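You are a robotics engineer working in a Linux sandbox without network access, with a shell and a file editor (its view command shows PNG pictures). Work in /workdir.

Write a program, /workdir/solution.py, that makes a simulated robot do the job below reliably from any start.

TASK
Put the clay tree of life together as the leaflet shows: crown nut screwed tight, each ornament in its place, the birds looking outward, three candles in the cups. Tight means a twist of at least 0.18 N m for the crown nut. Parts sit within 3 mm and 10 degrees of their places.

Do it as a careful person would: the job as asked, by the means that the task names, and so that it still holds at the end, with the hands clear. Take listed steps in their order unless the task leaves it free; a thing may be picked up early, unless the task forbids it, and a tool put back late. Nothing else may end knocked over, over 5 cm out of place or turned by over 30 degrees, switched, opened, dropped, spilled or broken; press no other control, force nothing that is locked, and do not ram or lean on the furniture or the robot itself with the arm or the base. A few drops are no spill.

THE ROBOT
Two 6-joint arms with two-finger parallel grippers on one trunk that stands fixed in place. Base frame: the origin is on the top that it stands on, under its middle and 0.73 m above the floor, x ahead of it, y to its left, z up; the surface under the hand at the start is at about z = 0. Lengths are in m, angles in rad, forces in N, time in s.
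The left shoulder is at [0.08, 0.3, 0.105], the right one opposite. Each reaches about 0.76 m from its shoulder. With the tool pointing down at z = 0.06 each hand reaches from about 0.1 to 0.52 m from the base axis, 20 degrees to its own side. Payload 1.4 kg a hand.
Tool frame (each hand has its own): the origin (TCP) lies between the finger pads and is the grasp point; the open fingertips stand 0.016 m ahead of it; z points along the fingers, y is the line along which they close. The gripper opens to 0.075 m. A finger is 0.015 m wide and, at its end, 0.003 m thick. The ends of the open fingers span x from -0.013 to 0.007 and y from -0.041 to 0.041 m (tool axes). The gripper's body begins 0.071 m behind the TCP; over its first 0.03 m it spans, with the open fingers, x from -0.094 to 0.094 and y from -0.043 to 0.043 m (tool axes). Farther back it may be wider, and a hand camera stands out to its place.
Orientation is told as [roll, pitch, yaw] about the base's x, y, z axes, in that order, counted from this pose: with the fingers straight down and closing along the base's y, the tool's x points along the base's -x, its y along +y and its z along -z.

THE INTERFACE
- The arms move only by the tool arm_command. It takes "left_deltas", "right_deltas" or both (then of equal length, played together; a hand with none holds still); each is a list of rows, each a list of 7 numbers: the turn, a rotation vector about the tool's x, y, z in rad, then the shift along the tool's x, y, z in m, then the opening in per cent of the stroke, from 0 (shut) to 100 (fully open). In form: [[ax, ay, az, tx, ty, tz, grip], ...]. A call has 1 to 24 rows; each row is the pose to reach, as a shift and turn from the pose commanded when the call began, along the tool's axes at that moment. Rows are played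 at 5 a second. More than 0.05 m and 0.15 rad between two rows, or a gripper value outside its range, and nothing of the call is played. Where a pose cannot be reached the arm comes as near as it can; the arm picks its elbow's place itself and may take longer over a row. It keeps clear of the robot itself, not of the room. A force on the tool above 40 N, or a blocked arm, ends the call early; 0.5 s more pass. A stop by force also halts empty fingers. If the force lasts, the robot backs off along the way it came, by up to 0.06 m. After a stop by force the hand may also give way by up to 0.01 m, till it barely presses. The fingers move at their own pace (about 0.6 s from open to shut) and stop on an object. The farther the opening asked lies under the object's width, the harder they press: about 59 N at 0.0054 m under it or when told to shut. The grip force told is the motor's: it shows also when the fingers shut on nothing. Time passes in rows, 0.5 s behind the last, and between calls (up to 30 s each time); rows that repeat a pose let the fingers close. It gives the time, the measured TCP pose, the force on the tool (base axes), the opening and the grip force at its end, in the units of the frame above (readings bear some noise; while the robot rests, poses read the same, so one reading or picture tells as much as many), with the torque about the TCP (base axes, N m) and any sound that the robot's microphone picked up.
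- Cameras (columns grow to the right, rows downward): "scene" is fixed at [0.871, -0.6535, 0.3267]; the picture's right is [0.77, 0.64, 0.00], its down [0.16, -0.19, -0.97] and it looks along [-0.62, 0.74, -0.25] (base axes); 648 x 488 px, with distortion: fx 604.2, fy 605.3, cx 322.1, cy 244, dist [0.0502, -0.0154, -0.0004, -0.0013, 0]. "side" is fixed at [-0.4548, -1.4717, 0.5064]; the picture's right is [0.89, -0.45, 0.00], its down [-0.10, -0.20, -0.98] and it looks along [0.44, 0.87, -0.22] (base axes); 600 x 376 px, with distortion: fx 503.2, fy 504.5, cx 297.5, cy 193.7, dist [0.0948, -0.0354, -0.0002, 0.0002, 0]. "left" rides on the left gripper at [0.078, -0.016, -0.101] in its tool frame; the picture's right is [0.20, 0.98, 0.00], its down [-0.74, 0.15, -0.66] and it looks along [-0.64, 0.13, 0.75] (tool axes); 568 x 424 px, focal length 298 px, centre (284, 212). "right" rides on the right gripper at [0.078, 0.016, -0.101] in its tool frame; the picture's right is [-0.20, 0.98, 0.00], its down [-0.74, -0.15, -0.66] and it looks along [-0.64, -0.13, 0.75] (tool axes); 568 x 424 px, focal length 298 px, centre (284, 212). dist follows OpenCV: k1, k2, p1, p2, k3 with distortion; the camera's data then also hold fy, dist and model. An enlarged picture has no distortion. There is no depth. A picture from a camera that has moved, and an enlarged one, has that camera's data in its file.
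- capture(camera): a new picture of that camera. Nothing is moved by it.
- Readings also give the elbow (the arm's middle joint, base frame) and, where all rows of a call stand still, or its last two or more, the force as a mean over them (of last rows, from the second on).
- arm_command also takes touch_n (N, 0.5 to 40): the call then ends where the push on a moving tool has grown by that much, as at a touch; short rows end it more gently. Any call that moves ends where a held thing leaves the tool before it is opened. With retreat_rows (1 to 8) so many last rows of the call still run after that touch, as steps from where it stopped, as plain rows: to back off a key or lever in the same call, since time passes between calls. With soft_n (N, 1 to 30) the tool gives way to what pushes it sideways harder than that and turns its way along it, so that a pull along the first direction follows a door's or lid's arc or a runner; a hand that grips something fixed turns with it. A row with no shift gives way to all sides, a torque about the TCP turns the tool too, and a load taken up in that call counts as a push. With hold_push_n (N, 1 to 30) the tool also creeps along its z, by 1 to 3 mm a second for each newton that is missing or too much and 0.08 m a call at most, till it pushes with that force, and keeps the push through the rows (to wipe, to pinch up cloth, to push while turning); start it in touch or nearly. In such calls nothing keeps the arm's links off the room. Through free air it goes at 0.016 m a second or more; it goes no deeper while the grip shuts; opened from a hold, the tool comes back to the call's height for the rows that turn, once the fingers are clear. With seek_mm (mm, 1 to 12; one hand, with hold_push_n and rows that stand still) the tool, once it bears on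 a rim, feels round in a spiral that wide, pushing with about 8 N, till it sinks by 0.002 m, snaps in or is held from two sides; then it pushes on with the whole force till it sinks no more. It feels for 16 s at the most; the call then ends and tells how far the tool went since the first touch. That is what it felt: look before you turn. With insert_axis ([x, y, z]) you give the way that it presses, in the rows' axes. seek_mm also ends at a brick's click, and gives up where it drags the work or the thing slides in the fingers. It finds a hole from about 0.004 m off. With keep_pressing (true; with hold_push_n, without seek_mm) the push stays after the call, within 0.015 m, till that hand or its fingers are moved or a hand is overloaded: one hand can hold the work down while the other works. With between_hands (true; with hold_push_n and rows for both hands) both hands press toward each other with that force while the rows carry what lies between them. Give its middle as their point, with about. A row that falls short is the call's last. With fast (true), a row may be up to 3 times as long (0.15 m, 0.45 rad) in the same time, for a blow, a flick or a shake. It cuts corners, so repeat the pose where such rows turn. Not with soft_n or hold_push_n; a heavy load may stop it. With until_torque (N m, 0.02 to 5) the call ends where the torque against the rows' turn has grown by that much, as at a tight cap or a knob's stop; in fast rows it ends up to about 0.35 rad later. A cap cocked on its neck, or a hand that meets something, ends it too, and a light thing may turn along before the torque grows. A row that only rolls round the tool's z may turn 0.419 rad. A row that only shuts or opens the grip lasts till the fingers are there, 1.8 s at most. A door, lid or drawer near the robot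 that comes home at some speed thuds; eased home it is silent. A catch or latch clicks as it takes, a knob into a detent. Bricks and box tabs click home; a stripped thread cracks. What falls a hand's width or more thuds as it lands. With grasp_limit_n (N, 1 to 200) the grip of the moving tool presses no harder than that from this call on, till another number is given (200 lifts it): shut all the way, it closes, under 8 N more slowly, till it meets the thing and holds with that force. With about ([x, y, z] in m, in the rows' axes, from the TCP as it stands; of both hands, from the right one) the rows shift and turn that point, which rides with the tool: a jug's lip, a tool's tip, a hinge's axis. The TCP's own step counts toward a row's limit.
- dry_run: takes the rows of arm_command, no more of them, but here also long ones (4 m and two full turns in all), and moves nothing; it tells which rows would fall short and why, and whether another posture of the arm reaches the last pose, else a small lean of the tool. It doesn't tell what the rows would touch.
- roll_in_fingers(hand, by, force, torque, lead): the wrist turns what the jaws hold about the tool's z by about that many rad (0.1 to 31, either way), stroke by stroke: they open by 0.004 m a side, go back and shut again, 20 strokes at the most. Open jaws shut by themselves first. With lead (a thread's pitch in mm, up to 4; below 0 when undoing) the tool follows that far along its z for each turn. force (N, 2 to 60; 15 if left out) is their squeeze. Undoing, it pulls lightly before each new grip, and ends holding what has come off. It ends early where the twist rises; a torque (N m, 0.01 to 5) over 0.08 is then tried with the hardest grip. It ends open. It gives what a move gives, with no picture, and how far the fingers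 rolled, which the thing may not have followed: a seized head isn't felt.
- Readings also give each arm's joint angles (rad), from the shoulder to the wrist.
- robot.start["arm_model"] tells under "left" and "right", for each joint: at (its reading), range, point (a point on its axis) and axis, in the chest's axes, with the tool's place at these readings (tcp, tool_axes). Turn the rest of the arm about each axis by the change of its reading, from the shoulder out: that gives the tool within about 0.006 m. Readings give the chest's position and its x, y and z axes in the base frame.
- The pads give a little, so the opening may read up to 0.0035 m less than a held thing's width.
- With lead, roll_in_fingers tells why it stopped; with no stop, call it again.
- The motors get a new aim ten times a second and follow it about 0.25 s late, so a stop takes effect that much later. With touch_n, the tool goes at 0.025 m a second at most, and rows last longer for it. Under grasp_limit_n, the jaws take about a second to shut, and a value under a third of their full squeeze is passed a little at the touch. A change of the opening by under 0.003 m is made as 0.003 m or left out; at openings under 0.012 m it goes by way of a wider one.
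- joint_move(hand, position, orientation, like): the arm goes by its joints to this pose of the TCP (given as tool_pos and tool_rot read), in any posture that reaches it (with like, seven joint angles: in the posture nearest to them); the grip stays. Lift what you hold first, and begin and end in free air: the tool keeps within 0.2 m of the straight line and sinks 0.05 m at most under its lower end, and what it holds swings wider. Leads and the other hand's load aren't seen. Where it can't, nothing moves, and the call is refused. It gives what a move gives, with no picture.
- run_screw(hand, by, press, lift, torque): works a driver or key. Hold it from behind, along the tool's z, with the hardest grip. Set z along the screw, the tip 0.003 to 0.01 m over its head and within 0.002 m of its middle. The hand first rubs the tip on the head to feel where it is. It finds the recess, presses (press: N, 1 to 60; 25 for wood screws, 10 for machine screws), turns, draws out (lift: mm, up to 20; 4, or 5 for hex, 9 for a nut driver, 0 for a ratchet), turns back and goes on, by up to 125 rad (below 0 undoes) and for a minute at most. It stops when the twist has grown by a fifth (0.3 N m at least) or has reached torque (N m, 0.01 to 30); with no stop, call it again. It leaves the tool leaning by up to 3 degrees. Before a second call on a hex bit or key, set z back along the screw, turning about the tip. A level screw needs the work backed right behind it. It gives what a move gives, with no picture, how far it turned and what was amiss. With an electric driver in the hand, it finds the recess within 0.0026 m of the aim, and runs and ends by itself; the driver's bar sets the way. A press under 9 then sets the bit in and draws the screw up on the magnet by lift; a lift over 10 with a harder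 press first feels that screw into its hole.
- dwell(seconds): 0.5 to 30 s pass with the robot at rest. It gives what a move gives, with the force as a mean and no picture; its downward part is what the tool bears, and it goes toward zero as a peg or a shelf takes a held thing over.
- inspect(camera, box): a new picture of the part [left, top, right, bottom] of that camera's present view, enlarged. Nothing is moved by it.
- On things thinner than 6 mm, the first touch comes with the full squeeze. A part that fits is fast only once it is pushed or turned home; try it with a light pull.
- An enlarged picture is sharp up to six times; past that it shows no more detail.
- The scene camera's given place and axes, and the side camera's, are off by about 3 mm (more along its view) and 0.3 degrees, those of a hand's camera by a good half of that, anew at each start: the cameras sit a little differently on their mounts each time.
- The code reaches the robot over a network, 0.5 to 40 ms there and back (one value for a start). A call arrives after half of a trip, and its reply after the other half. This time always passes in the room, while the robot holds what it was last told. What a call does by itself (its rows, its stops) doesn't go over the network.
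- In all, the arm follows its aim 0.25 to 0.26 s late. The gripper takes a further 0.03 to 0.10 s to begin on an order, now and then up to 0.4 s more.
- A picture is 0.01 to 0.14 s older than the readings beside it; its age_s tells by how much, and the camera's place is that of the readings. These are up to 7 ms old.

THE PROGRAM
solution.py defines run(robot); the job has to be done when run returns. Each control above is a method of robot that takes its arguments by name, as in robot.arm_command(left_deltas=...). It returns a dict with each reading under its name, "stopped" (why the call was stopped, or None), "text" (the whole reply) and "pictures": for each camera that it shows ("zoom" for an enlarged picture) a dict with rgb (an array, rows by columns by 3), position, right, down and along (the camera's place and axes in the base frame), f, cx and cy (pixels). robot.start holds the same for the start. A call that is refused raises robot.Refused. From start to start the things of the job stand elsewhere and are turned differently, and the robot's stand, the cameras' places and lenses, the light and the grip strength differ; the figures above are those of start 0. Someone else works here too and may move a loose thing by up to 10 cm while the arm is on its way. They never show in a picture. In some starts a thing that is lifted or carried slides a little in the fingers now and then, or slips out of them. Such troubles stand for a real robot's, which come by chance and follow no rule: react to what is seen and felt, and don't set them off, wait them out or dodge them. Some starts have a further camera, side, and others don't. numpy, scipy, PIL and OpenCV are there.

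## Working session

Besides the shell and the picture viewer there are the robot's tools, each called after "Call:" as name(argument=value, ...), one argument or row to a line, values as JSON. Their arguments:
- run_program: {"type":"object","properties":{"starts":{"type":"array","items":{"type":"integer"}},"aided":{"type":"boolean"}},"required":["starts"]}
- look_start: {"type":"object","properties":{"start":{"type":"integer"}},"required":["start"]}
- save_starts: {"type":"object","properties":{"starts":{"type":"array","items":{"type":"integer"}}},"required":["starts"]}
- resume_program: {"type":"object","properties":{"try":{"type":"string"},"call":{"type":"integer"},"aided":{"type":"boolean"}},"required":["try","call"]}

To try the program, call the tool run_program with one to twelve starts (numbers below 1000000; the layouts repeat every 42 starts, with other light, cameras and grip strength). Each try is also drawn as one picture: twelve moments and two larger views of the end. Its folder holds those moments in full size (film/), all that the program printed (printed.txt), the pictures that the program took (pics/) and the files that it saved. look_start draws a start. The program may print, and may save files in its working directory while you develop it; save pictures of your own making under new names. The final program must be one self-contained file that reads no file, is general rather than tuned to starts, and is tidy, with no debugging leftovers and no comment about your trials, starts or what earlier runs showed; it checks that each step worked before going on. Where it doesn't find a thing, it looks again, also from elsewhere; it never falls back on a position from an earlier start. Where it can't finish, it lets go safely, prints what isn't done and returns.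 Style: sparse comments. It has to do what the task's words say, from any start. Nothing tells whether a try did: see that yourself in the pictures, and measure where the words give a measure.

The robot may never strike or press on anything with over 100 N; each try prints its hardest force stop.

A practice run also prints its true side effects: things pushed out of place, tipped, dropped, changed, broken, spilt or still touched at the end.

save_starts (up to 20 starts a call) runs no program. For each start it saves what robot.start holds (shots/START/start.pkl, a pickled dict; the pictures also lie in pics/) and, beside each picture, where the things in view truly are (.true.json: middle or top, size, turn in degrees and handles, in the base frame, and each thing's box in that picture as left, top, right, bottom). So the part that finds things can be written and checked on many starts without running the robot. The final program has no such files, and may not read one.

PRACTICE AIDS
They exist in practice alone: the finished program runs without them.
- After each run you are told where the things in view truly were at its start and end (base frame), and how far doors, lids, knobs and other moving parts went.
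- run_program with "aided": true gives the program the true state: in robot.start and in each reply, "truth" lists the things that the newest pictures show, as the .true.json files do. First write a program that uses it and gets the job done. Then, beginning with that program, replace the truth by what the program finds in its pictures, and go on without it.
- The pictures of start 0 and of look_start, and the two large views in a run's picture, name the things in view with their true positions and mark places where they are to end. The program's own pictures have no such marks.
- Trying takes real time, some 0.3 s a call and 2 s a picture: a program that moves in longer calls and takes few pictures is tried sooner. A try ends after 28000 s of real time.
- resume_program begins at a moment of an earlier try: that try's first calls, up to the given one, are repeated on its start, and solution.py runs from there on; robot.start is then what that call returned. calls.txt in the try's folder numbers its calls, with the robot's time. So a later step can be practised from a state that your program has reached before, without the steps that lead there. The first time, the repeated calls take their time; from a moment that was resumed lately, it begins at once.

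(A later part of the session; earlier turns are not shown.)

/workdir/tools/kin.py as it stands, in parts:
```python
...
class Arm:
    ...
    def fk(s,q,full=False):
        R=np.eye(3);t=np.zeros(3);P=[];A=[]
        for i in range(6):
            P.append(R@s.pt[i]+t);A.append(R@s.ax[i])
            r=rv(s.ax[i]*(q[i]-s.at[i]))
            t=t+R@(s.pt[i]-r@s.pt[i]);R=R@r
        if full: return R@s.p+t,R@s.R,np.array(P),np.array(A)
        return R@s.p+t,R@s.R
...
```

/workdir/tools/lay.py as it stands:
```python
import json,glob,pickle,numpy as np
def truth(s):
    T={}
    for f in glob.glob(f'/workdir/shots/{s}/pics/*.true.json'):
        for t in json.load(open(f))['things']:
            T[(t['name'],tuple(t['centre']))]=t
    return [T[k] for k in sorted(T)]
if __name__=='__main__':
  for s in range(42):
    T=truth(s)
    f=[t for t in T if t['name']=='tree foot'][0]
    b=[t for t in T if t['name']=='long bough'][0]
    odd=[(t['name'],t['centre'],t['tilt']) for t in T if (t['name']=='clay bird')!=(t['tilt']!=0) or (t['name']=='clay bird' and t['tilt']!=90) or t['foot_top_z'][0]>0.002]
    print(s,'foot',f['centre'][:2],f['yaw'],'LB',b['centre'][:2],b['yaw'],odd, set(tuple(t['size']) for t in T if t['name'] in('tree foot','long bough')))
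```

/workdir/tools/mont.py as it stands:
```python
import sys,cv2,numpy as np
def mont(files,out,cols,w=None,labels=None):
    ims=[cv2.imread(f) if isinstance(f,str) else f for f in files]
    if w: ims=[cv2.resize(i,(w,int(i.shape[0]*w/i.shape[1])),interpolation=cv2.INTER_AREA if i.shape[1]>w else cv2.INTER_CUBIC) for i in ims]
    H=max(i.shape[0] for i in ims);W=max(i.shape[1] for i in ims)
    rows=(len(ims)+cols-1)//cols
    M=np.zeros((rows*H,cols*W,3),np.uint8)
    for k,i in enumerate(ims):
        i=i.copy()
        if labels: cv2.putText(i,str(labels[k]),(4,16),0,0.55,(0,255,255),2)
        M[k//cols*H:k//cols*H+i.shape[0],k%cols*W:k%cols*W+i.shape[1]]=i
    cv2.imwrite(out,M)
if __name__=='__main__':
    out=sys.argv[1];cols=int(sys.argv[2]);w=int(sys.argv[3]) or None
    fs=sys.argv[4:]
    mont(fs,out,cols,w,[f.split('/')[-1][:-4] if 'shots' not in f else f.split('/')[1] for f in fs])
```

```bash
cd /workdir; head -24 runs/006_start0/printed.txt; ls runs/006_start0/pics | grep png; cat runs/006_start0/calls.txt;  python3 tools/mont.py tmp/m1.png 3 640 $(ls runs/006_start0/pics/*zoom.png | sed -n '1,2p;4,7p')
```

```text
== up 0.56 [] None
time_s: 0.8
left_tool_pos: [0.3999, 0.2962, 0.1304]
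left_tool_rot: [-0.009, -0.009, 0.007]
left_ft_force: [1.1, -0.9, 0.2]
left_wrist_torque: [0.01, -0.01, 0.01]
left_grip_width: 0.0749
left_gripper_force: 0.0
left_joint angles: [0.005, 0.435, 0.0, 1.272, 1.428, 1.562, 0.012]
left_elbow: [0.191, 0.299, 0.345]
right_tool_pos: [0.4016, -0.2968, 0.1402]
right_tool_rot: [0.007, -0.019, -0.005]
right_ft_force: [-2.0, -0.2, -0.7]
right_wrist_torque: [0.01, 0.0, -0.01]
right_grip_width: 0.0749
right_gripper_force: 0.0
right_joint angles: [0.005, 0.435, 0.0, 1.229, 1.459, 1.564, 0.01]
right_elbow: [0.1912, -0.2991, 0.344]
right joints allow a turn about the tool's z of: [2.094, -2.094]
chest position: [0.0001, -0.0, 0.1049]
chest axes: [[1.0, 0.0, 0.0], [0.0, 1.0, 0.0], [0.0, 0.0, 1.0]]
['stopped', 'text', 'time_s', 'left_tool_pos', 'left_tool_rot', 'left_ft_force', 'left_wrist_torque', 'left_grip_width', 'left_gripper_force', 'left_joint angles', 'left_elbow', 'right_tool_pos', 'right_tool_rot', 'right_ft_force', 'right_wrist_torque', 'right_grip_width', 'right_gripper_force', 'right_joint angles', 'right_elbow', "right joints allow a turn about the tool's z of", 'chest position', 'chest axes', 'pictures']
== dwell 0.62 [] None
time_s: 1.8
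000_left.png
000_right.png
000_scene.png
000_side.png
005_right.png
006_scene.png
007_zoom.png
008_zoom.png
009_zoom.png
011_zoom.png
013_zoom.png
015_zoom.png
018_zoom.png
1 0.8 s arm_command
2 1.8 s dwell
3 1.8 s dry_run
4 2.7 s joint_move
5 2.7 s capture
6 2.8 s capture
7 2.8 s inspect
8 2.8 s inspect
9 2.9 s inspect
10 3.9 s joint_move
11 3.9 s inspect
12 5.2 s joint_move
13 5.2 s inspect
14 6.2 s joint_move
15 6.2 s inspect
16 11.9 s arm_command
17 12.0 s inspect
```

View /workdir/tmp/m1.png

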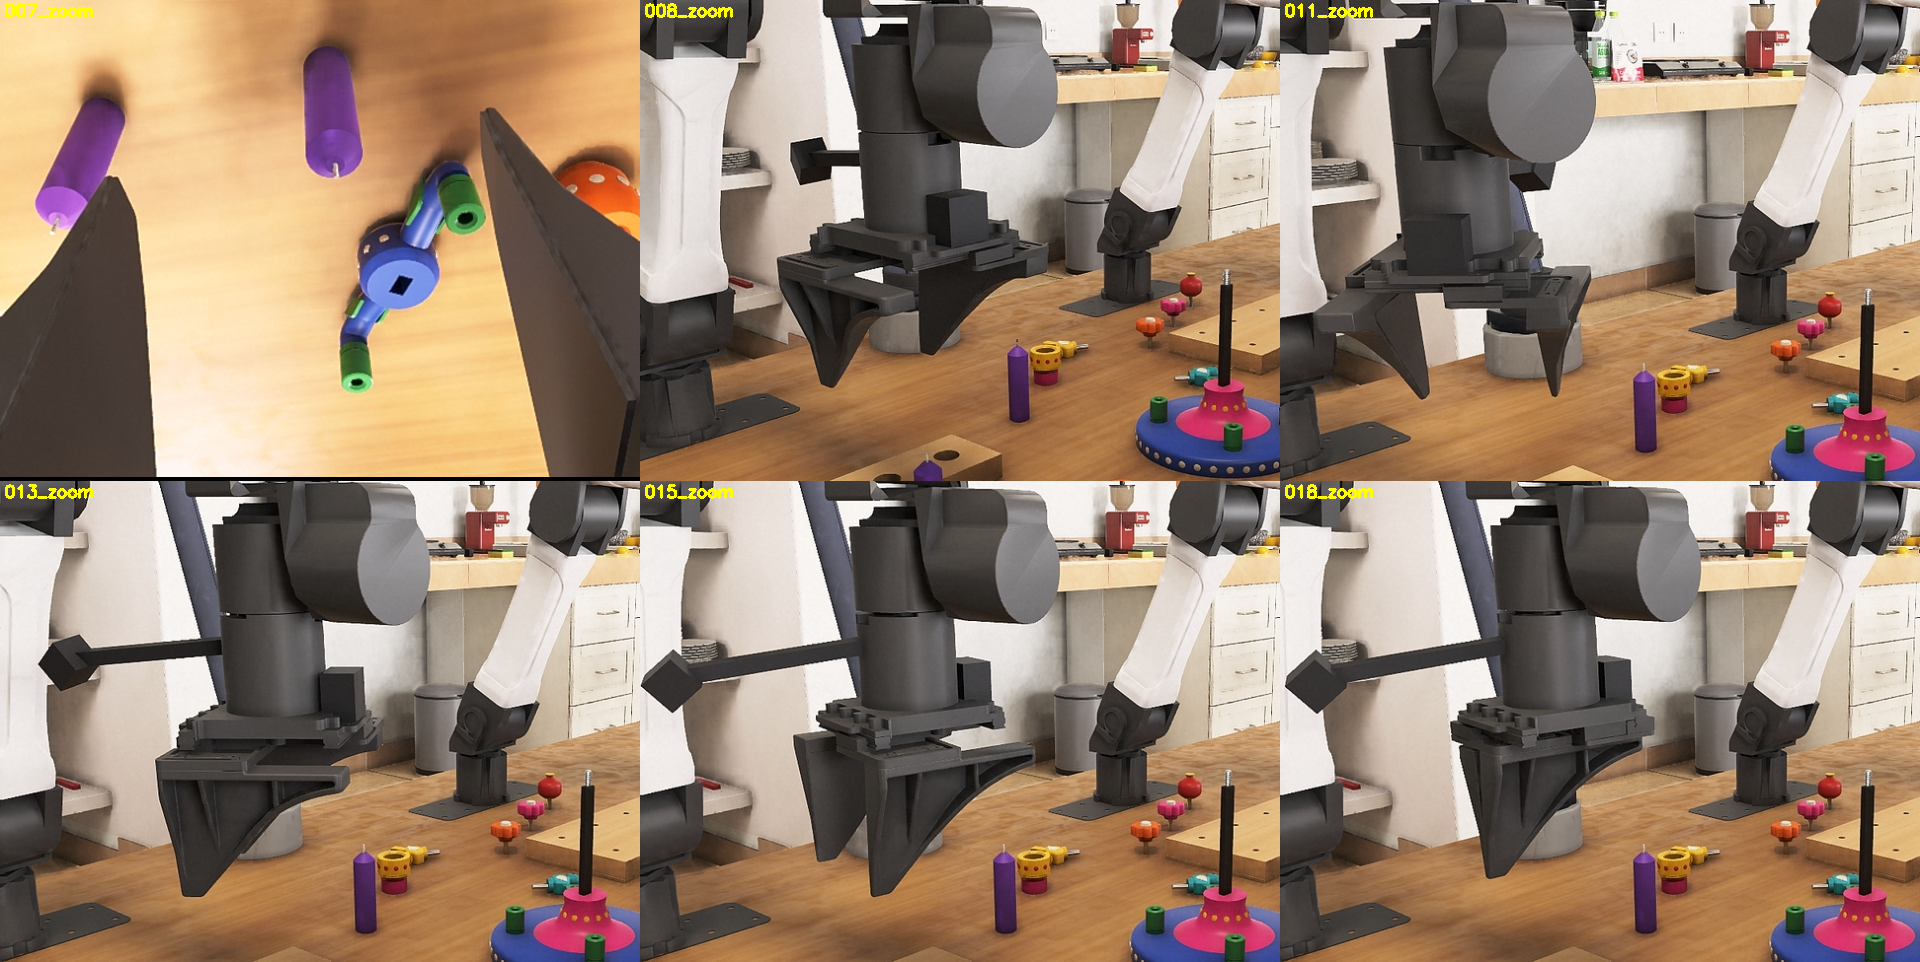

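```bash
cd /workdir; python3 tools/mont.py tmp/m1.png 7 280 shots/{0..41}/pics/000_left.png;  python3 tools/mont.py tmp/m2.png 7 280 shots/{0..41}/pics/000_scene.png
```

```text
(no output)
```

View /workdir/tmp/m1.png

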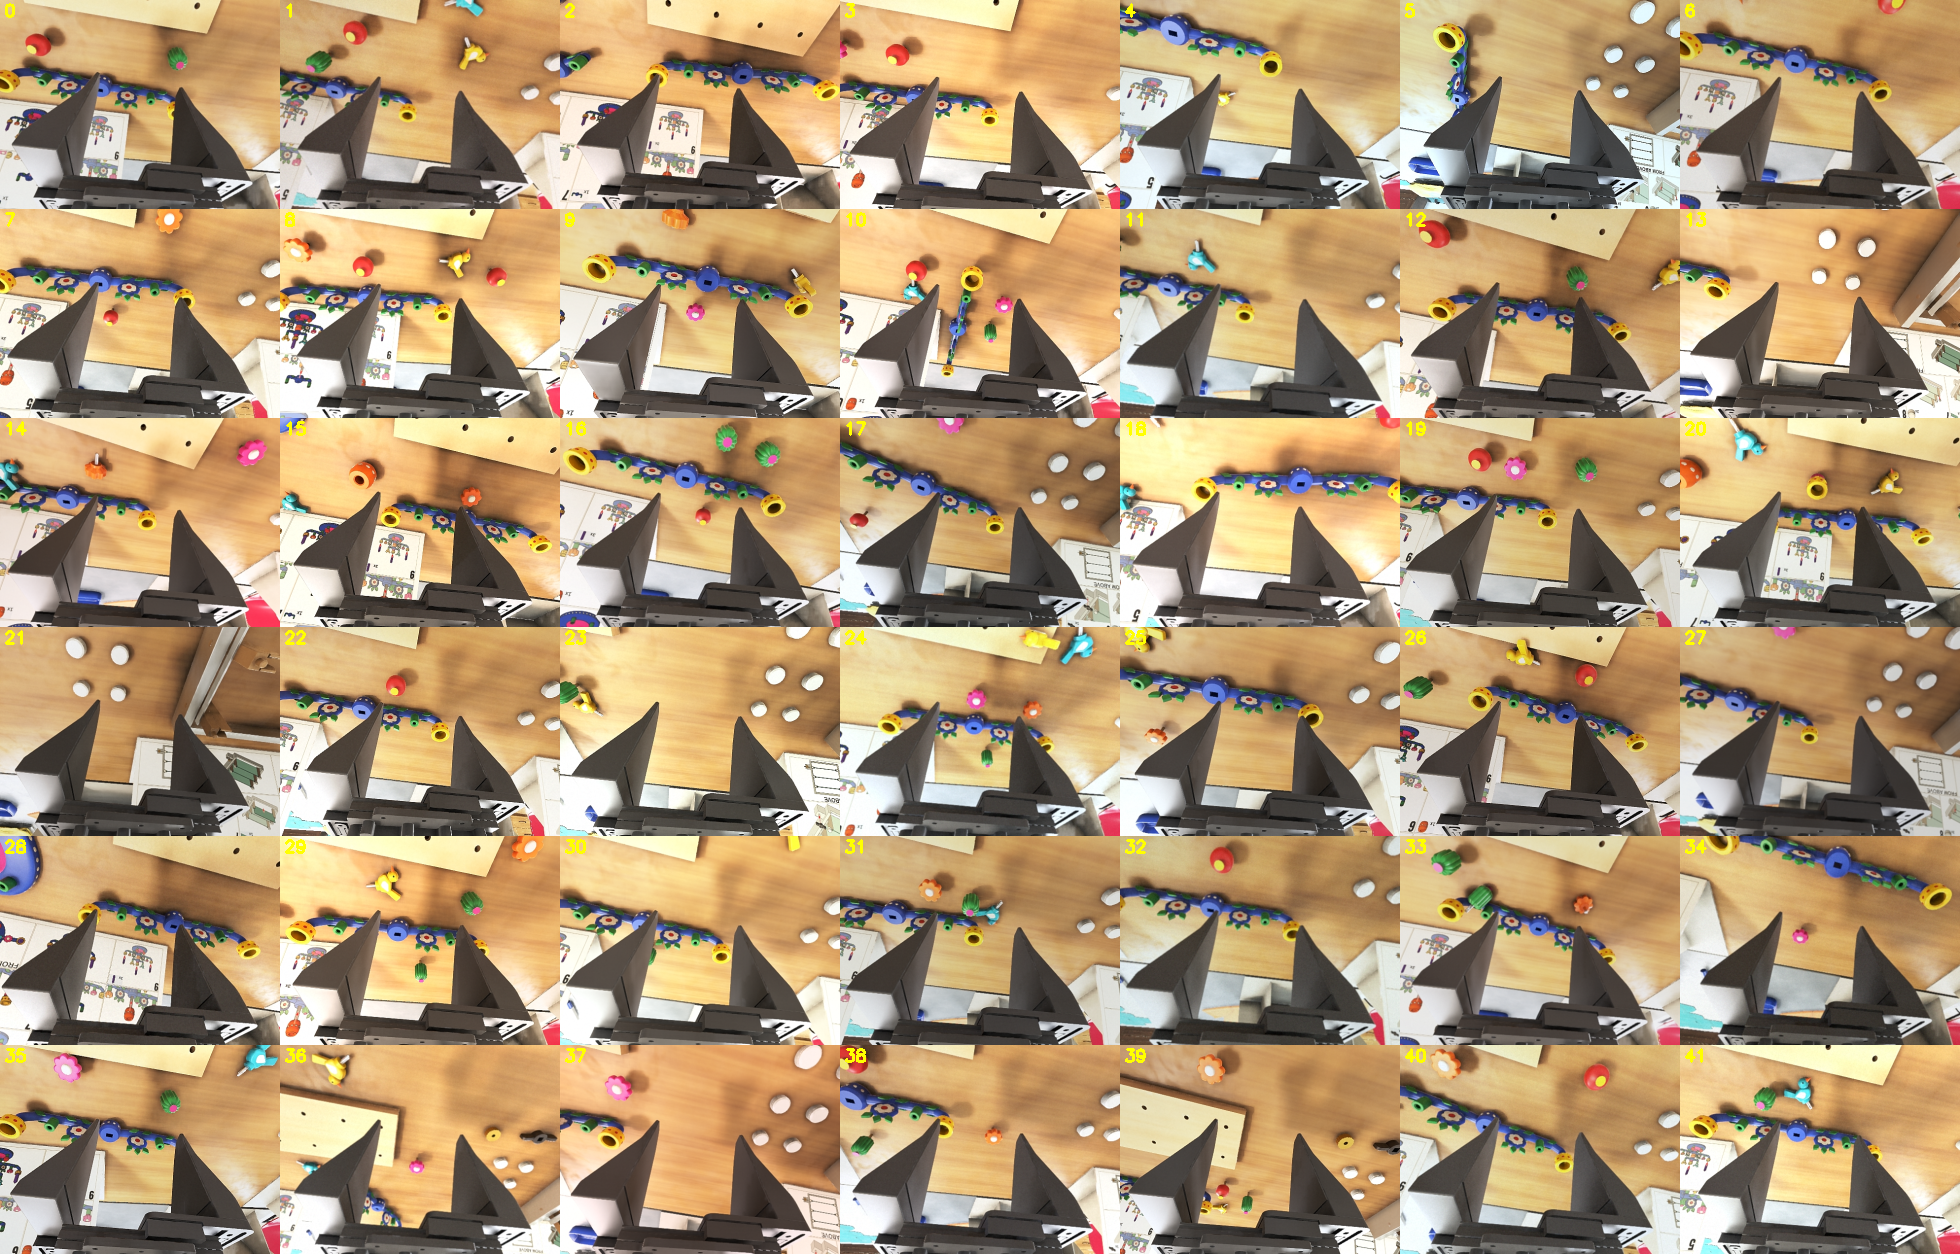

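View /workdir/tmp/m2.png

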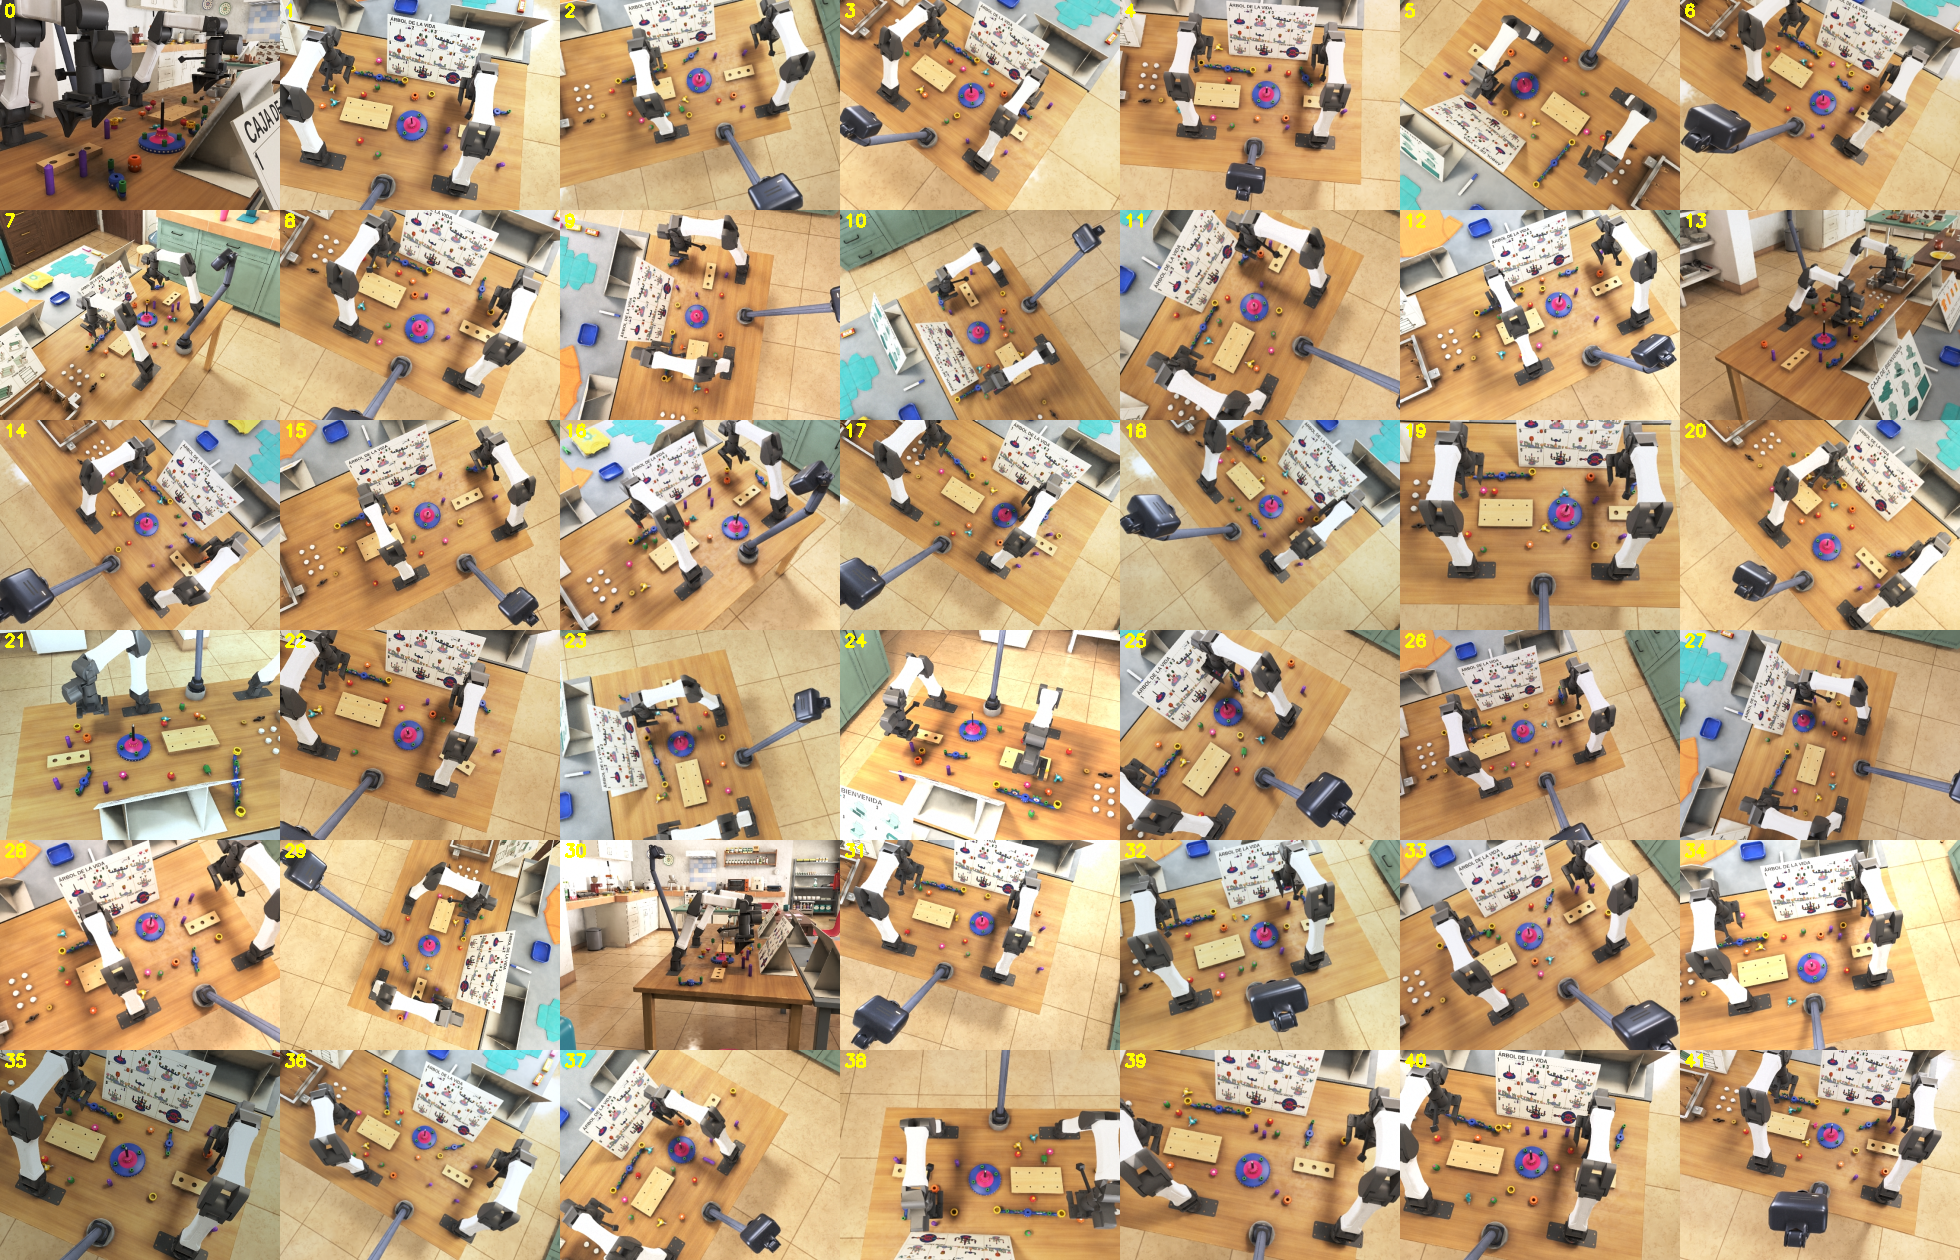

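```bash
cd /workdir; ls . tools runs | head -50
cat > solution.py <<'E'
import cv2, numpy as np, time, pickle
def proj(p,X):
    d=np.array(X)-p['position']; z=d@p['along']
    return np.array([p['cx']+p['f']*(d@p['right'])/z,p['cy']+p['f']*(d@p['down'])/z]),z
def run(robot):
    S=robot.start
    T=S['truth']
    out=[]
    for cam in ('scene',):
      p=S['pictures'][cam]
      for t in T:
        u,z=proj(p,t['centre'])
        pts=[t['centre']]
        if t['name']=='long bough':
            a=np.radians(t['yaw']); pts=[np.array(t['centre'])+k*np.array([np.cos(a),np.sin(a),0]) for k in(-0.1,0,0.1)]
        if t['name']=='tree foot':
            pts=[np.array(t['centre'])+[0,0,k] for k in(-0.055,0.03)]
        for X in pts:
            u,z=proj(p,X)
            try:
                r=robot.inspect(camera=cam,box=[int(u[0]-54),int(u[1]-40),int(u[0]+54),int(u[1]+41)])
                out.append((t,r['pictures']['zoom']))
            except Exception as e: print(e)
    pickle.dump(out,open('zooms.pkl','wb'))
E
```

```text
.:
pics
runs
shots
solution.py
start0
tmp
tools

runs:
004_start1
005_start10
005_start14
005_start18
005_start24
005_start26
005_start31
005_start33
005_start37
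005_start38
005_start4
005_start7
005_start9
006_start0

tools:
kin.py
lay.py
mont.py
```

Call:
run_program(
  starts=[0],
  aided=true,
)

```text
start 0: the program ran to its end; ended at 1 s after 19 calls; force stops 0; side effects: none; picture: runs/007_start0/film.png
truly, at the start (base frame, m): tree foot middle [0.43, -0.011, 0.075], turned 84.0 degrees; long bough middle [0.477, 0.237, 0.031], turned -94.0 degrees; trunk bead middle [0.472, -0.192, 0.018], turned -124.0 degrees; short bough middle [0.491, -0.276, 0.021], turned -31.0 degrees; clay cactus middle [0.247, 0.44, 0.026], turned 6.0 degrees; clay pomegranate middle [0.413, 0.156, 0.02], turned 179.0 degrees; clay flower middle [0.221, 0.149, 0.016], turned 92.0 degrees; clay bird middle [0.333, 0.086, 0.007], turned 138.0 degrees; clay bird middle [0.164, 0.075, 0.007], turned -29.0 degrees; clay flower middle [0.189, 0.231, 0.016], turned 110.0 degrees; clay cactus middle [0.4, 0.348, 0.026], turned -82.0 degrees; clay pomegranate middle [0.152, 0.316, 0.02], turned -117.0 degrees; purple candle middle [0.395, -0.293, 0.034], turned -51.0 degrees; purple candle middle [0.263, -0.088, 0.034], turned 73.0 degrees; purple candle middle [0.398, -0.385, 0.034], turned -79.0 degrees; crown nut middle [0.211, -0.003, 0.017], turned 17.0 degrees
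truly, at the end (base frame, m): tree foot middle [0.43, -0.011, 0.075], turned 84.0 degrees; long bough middle [0.477, 0.237, 0.031], turned -94.0 degrees; trunk bead middle [0.472, -0.192, 0.018], turned -124.0 degrees; short bough middle [0.491, -0.276, 0.021], turned -31.0 degrees; clay cactus middle [0.247, 0.44, 0.026], turned 6.0 degrees; clay pomegranate middle [0.413, 0.156, 0.02], turned 179.0 degrees; clay flower middle [0.221, 0.149, 0.016], turned 92.0 degrees; clay bird middle [0.333, 0.086, 0.007], turned 138.0 degrees; clay bird middle [0.164, 0.075, 0.007], turned -29.0 degrees; clay flower middle [0.189, 0.231, 0.016], turned 110.0 degrees; clay cactus middle [0.4, 0.348, 0.026], turned -82.0 degrees; clay pomegranate middle [0.152, 0.316, 0.02], turned -117.0 degrees; purple candle middle [0.395, -0.293, 0.034], turned -51.0 degrees; purple candle middle [0.263, -0.088, 0.034], turned 73.0 degrees; purple candle middle [0.398, -0.385, 0.034], turned -79.0 degrees; crown nut middle [0.211, -0.003, 0.017], turned 17.0 degrees
```

```bash
cd /workdir; python3 - <<'E'
import pickle,sys,cv2
sys.path.insert(0,'tools')
from mont import mont
Z=pickle.load(open('runs/007_start0/zooms.pkl','rb'))
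print([(i,t['name']) for i,(t,p) in enumerate(Z)])
sel=[0,1,2,5,6,8,10,15,18]
mont([Z[i][1]['rgb'][:,:,::-1] for i in sel],'tmp/m1.png',3,None,sel)
E
```

```text
[(0, 'tree foot'), (1, 'tree foot'), (2, 'long bough'), (3, 'long bough'), (4, 'long bough'), (5, 'trunk bead'), (6, 'short bough'), (7, 'clay cactus'), (8, 'clay pomegranate'), (9, 'clay flower'), (10, 'clay bird'), (11, 'clay bird'), (12, 'clay flower'), (13, 'clay cactus'), (14, 'clay pomegranate'), (15, 'purple candle'), (16, 'purple candle'), (17, 'purple candle'), (18, 'crown nut')]
```

View /workdir/tmp/m1.png

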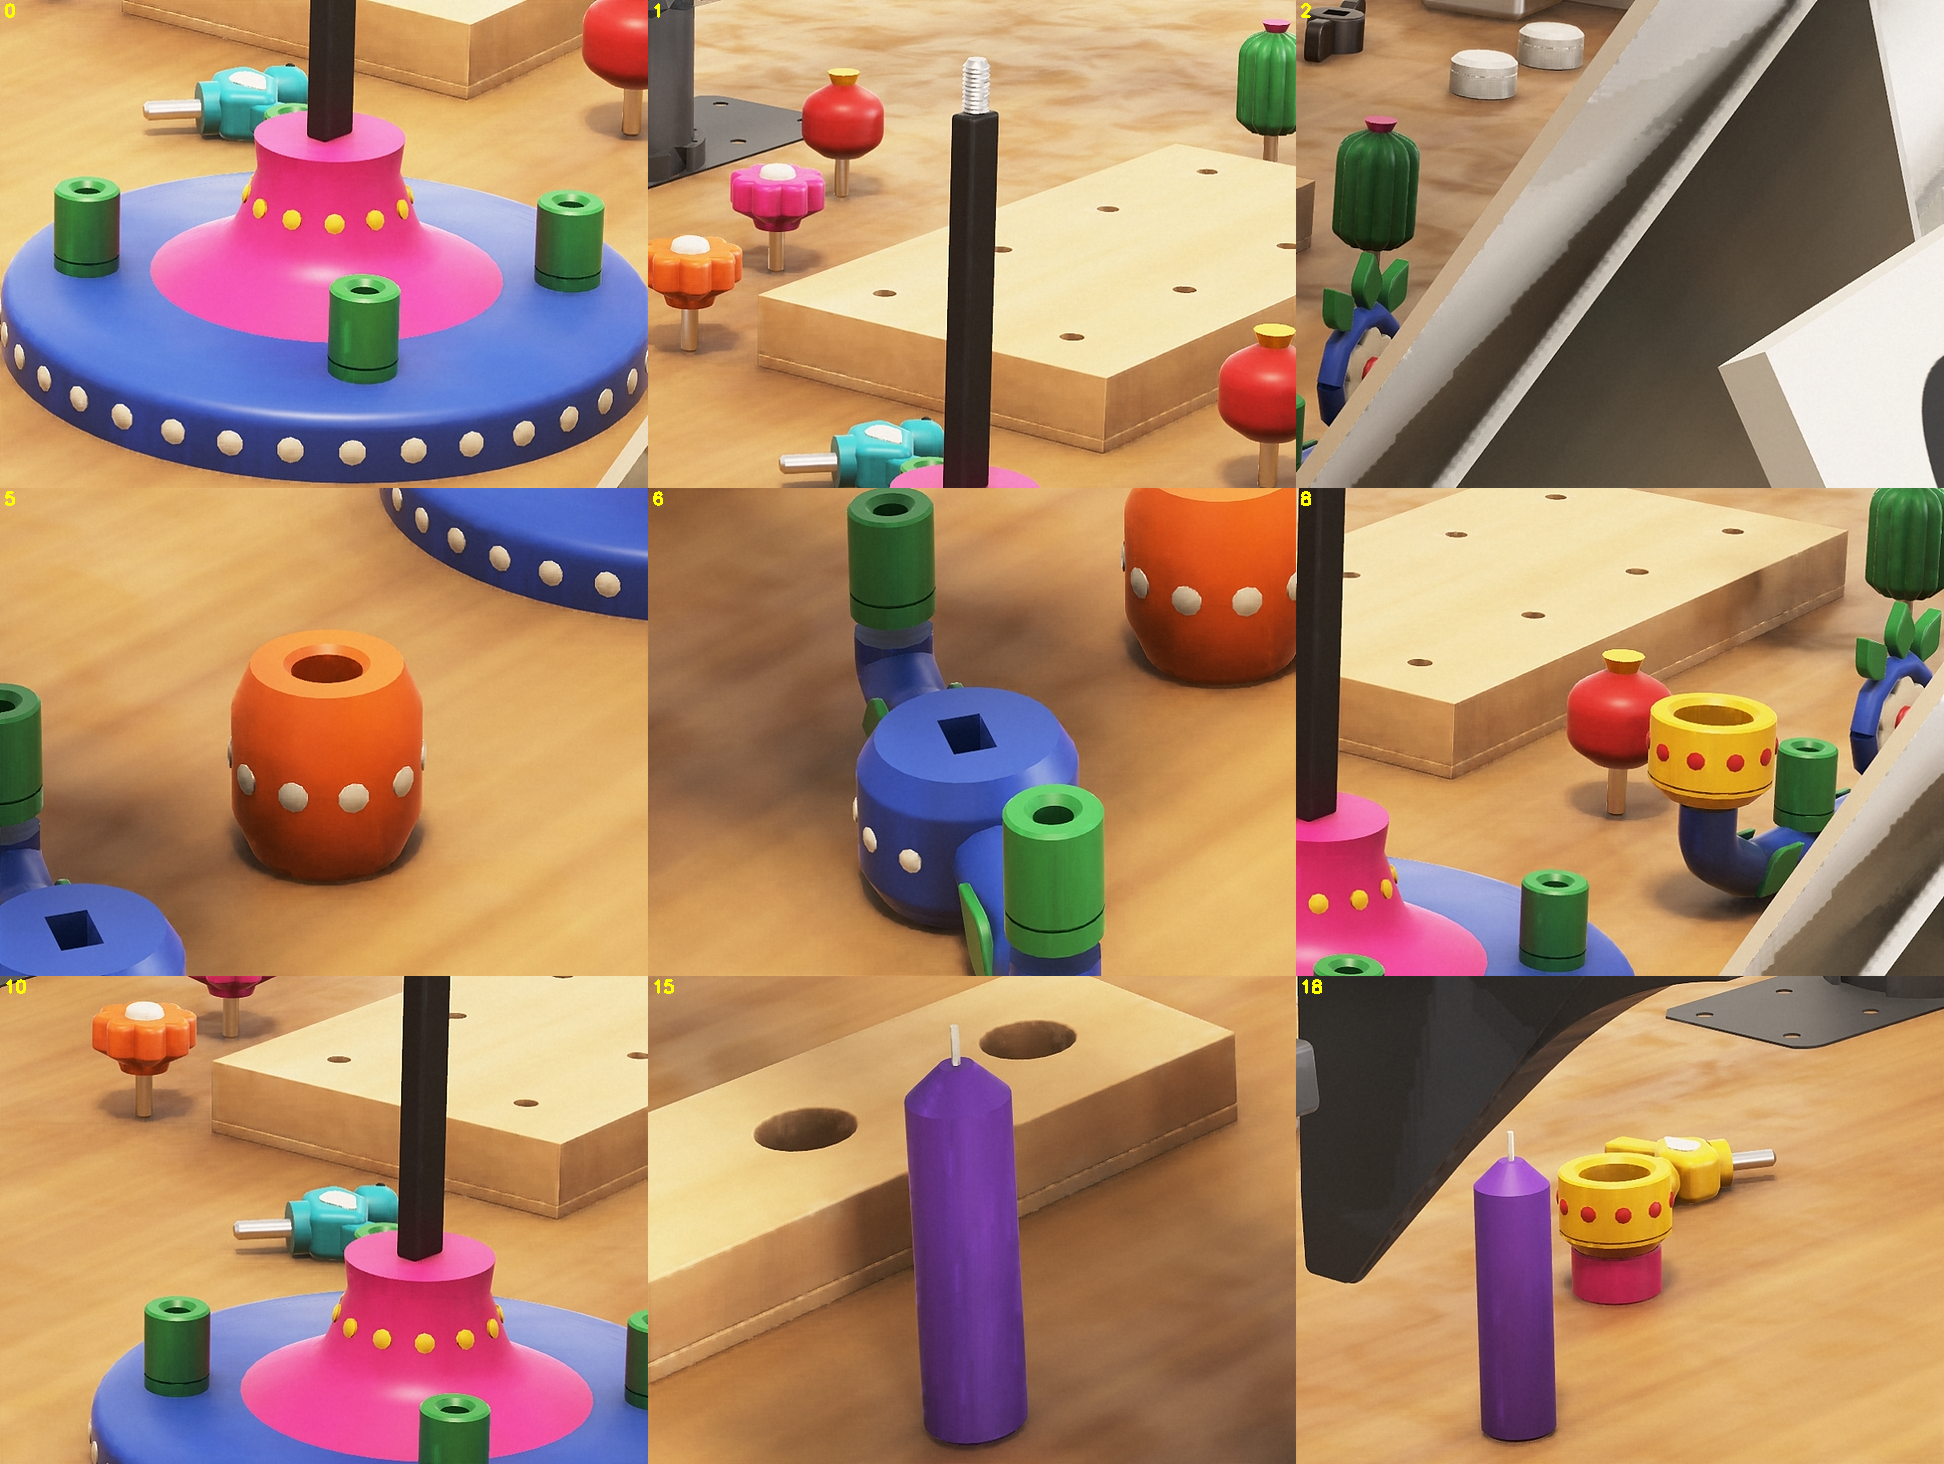

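```bash
cd /workdir; cat > tools/grid.py <<'E'
import cv2,json,numpy as np
from scipy.spatial.transform import Rotation as Rot
def load(f):
    p={k:np.array(v) if isinstance(v,list) else v for k,v in json.load(open(f[:-4]+'.json')).items()}
    p['rgb']=cv2.imread(f)[:,:,::-1].copy(); return p
def proj(p,X):
    d=np.asarray(X)-p['position']; z=d@p['along']
    return np.stack([p['cx']+p['f']*(d@p['right'])/z,p['cy']+p['f']*(d@p['down'])/z],-1)
def ortho(p,O,U,V,ur,vr,s,step=10,gain=1.0):
    us=np.arange(ur[0],ur[1],1/s);vs=np.arange(vr[0],vr[1],1/s)
    X=O+us[None,:,None]*1e-3*np.array(U)+vs[:,None,None]*1e-3*np.array(V)
    uv=(proj(p,X)-0.5).astype(np.float32)
    im=cv2.remap(p['rgb'][:,:,::-1].copy(),uv[...,0],uv[...,1],cv2.INTER_CUBIC)
    if gain!=1: im=(255*(im/255.)**(1/gain)).astype(np.uint8)
    g=im.copy()
    for u in range(int(np.ceil(ur[0]/step))*step,int(ur[1]),step):
        x=int((u-ur[0])*s);cv2.line(g,(x,0),(x,g.shape[0]),(0,255,255) if u else (0,0,255),1)
    for v in range(int(np.ceil(vr[0]/step))*step,int(vr[1]),step):
        y=int((v-vr[0])*s);cv2.line(g,(0,y),(g.shape[1],y),(0,255,255) if v else (0,0,255),1)
    im=cv2.addWeighted(im,0.72,g,0.28,0)
    for u in range(int(np.ceil(ur[0]/step/2))*step*2,int(ur[1]),step*2): cv2.putText(im,str(u),(int((u-ur[0])*s),12),0,0.4,(255,0,0),1)
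    for v in range(int(np.ceil(vr[0]/step/2))*step*2,int(vr[1]),step*2): cv2.putText(im,str(v),(0,int((v-vr[0])*s)),0,0.4,(255,0,0),1)
    return im
R0=np.diag([-1.,1,-1])
def rot(r): return Rot.from_euler('xyz',r).as_matrix()@R0
E
python3 - <<'E'
import sys;sys.path.insert(0,'tools')
from grid import *
from mont import mont
p=load('runs/006_start0/pics/013_zoom.png');R=rot([0.004,-0.002,0.609]);t=np.array([0.3569,-0.2976,0.1404])
a=ortho(p,t-R[:,1]*0.0375,R[:,0],R[:,2],(-130,110),(-190,30),3,gain=1.6)
b=ortho(p,t,R[:,0],R[:,2],(-130,110),(-190,30),3,gain=1.6)
p=load('runs/006_start0/pics/011_zoom.png');R=rot([-0.005,0.012,-0.845]);t=np.array([0.3568,-0.3008,0.1393])
c=ortho(p,t-R[:,0]*0.01,R[:,1],R[:,2],(-100,100),(-190,30),3,gain=1.6)
mont([a,b,c],'tmp/m1.png',3)
E
```

```text
(no output)
```

View /workdir/tmp/m1.png

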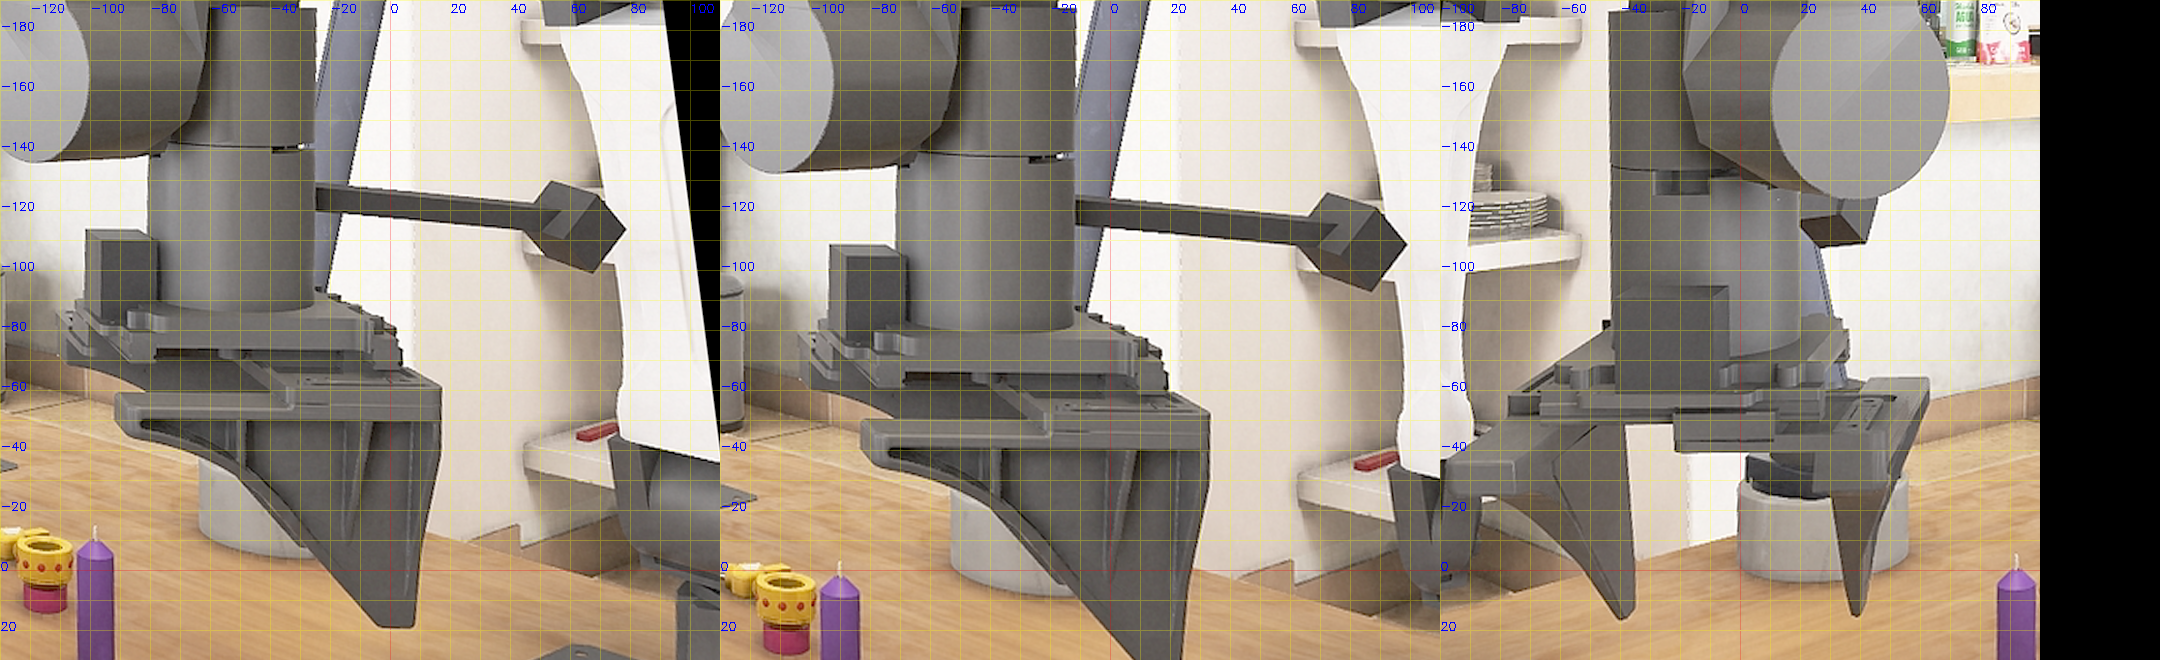

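```bash
cd /workdir; mkdir -p src; python3 - <<'E'
import sys;sys.path.insert(0,'tools')
from kin import *
np.set_printoptions(precision=5,suppress=True)
P=[];T=[]
for s in range(42):
    d=pickle.load(open(f'/workdir/shots/{s}/start.pkl','rb'))
    for h in('left','right'):
        a=Arm(d['arm_model'][h],np.array([0,0,0.105]))
        t,R,p,A=a.fk([0,0,np.pi/2,np.pi/2,np.pi/2,0],True)
        P.append(np.abs(np.vstack([p,t])))
print(np.mean(P,0),np.std(P,0).max())
from grid import rot
for h in('left','right'):
    C=[];Rr=[]
    for s in range(42):
        d=pickle.load(open(f'/workdir/shots/{s}/start.pkl','rb'));p=d['pictures'][h]
        R=rot(d[h+'_tool_rot']);C.append(R.T@(p['position']-d[h+'_tool_pos']));Rr.append(R.T@np.stack([p['right'],p['down'],p['along']],1))
    print(h,np.mean(C,0),np.std(C,0));print(np.mean(Rr,0).T,np.std(Rr,0).max())
E
```

```text
[[0.06    0.3     0.0641 ]
 [0.08    0.29998 0.105  ]
 [0.07998 0.29997 0.36903]
 [0.32499 0.29997 0.42903]
 [0.36449 0.3     0.35504]
 [0.32498 0.3     0.31973]
 [0.28099 0.29999 0.18874]] 3.80445411810229e-05
left [ 0.07763 -0.01606 -0.10055] [0.00023 0.00021 0.00018]
[[ 0.20241  0.9793  -0.0001 ]
 [-0.73875  0.15263 -0.65648]
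 [-0.64289  0.13295  0.75434]] 0.001170559960433035
right [ 0.07773  0.01615 -0.10109] [0.00041 0.00034 0.00017]
[[-0.20327  0.97913  0.00032]
 [-0.73843 -0.15309 -0.65673]
 [-0.64296 -0.13372  0.75415]] 0.0012578518925548342
```

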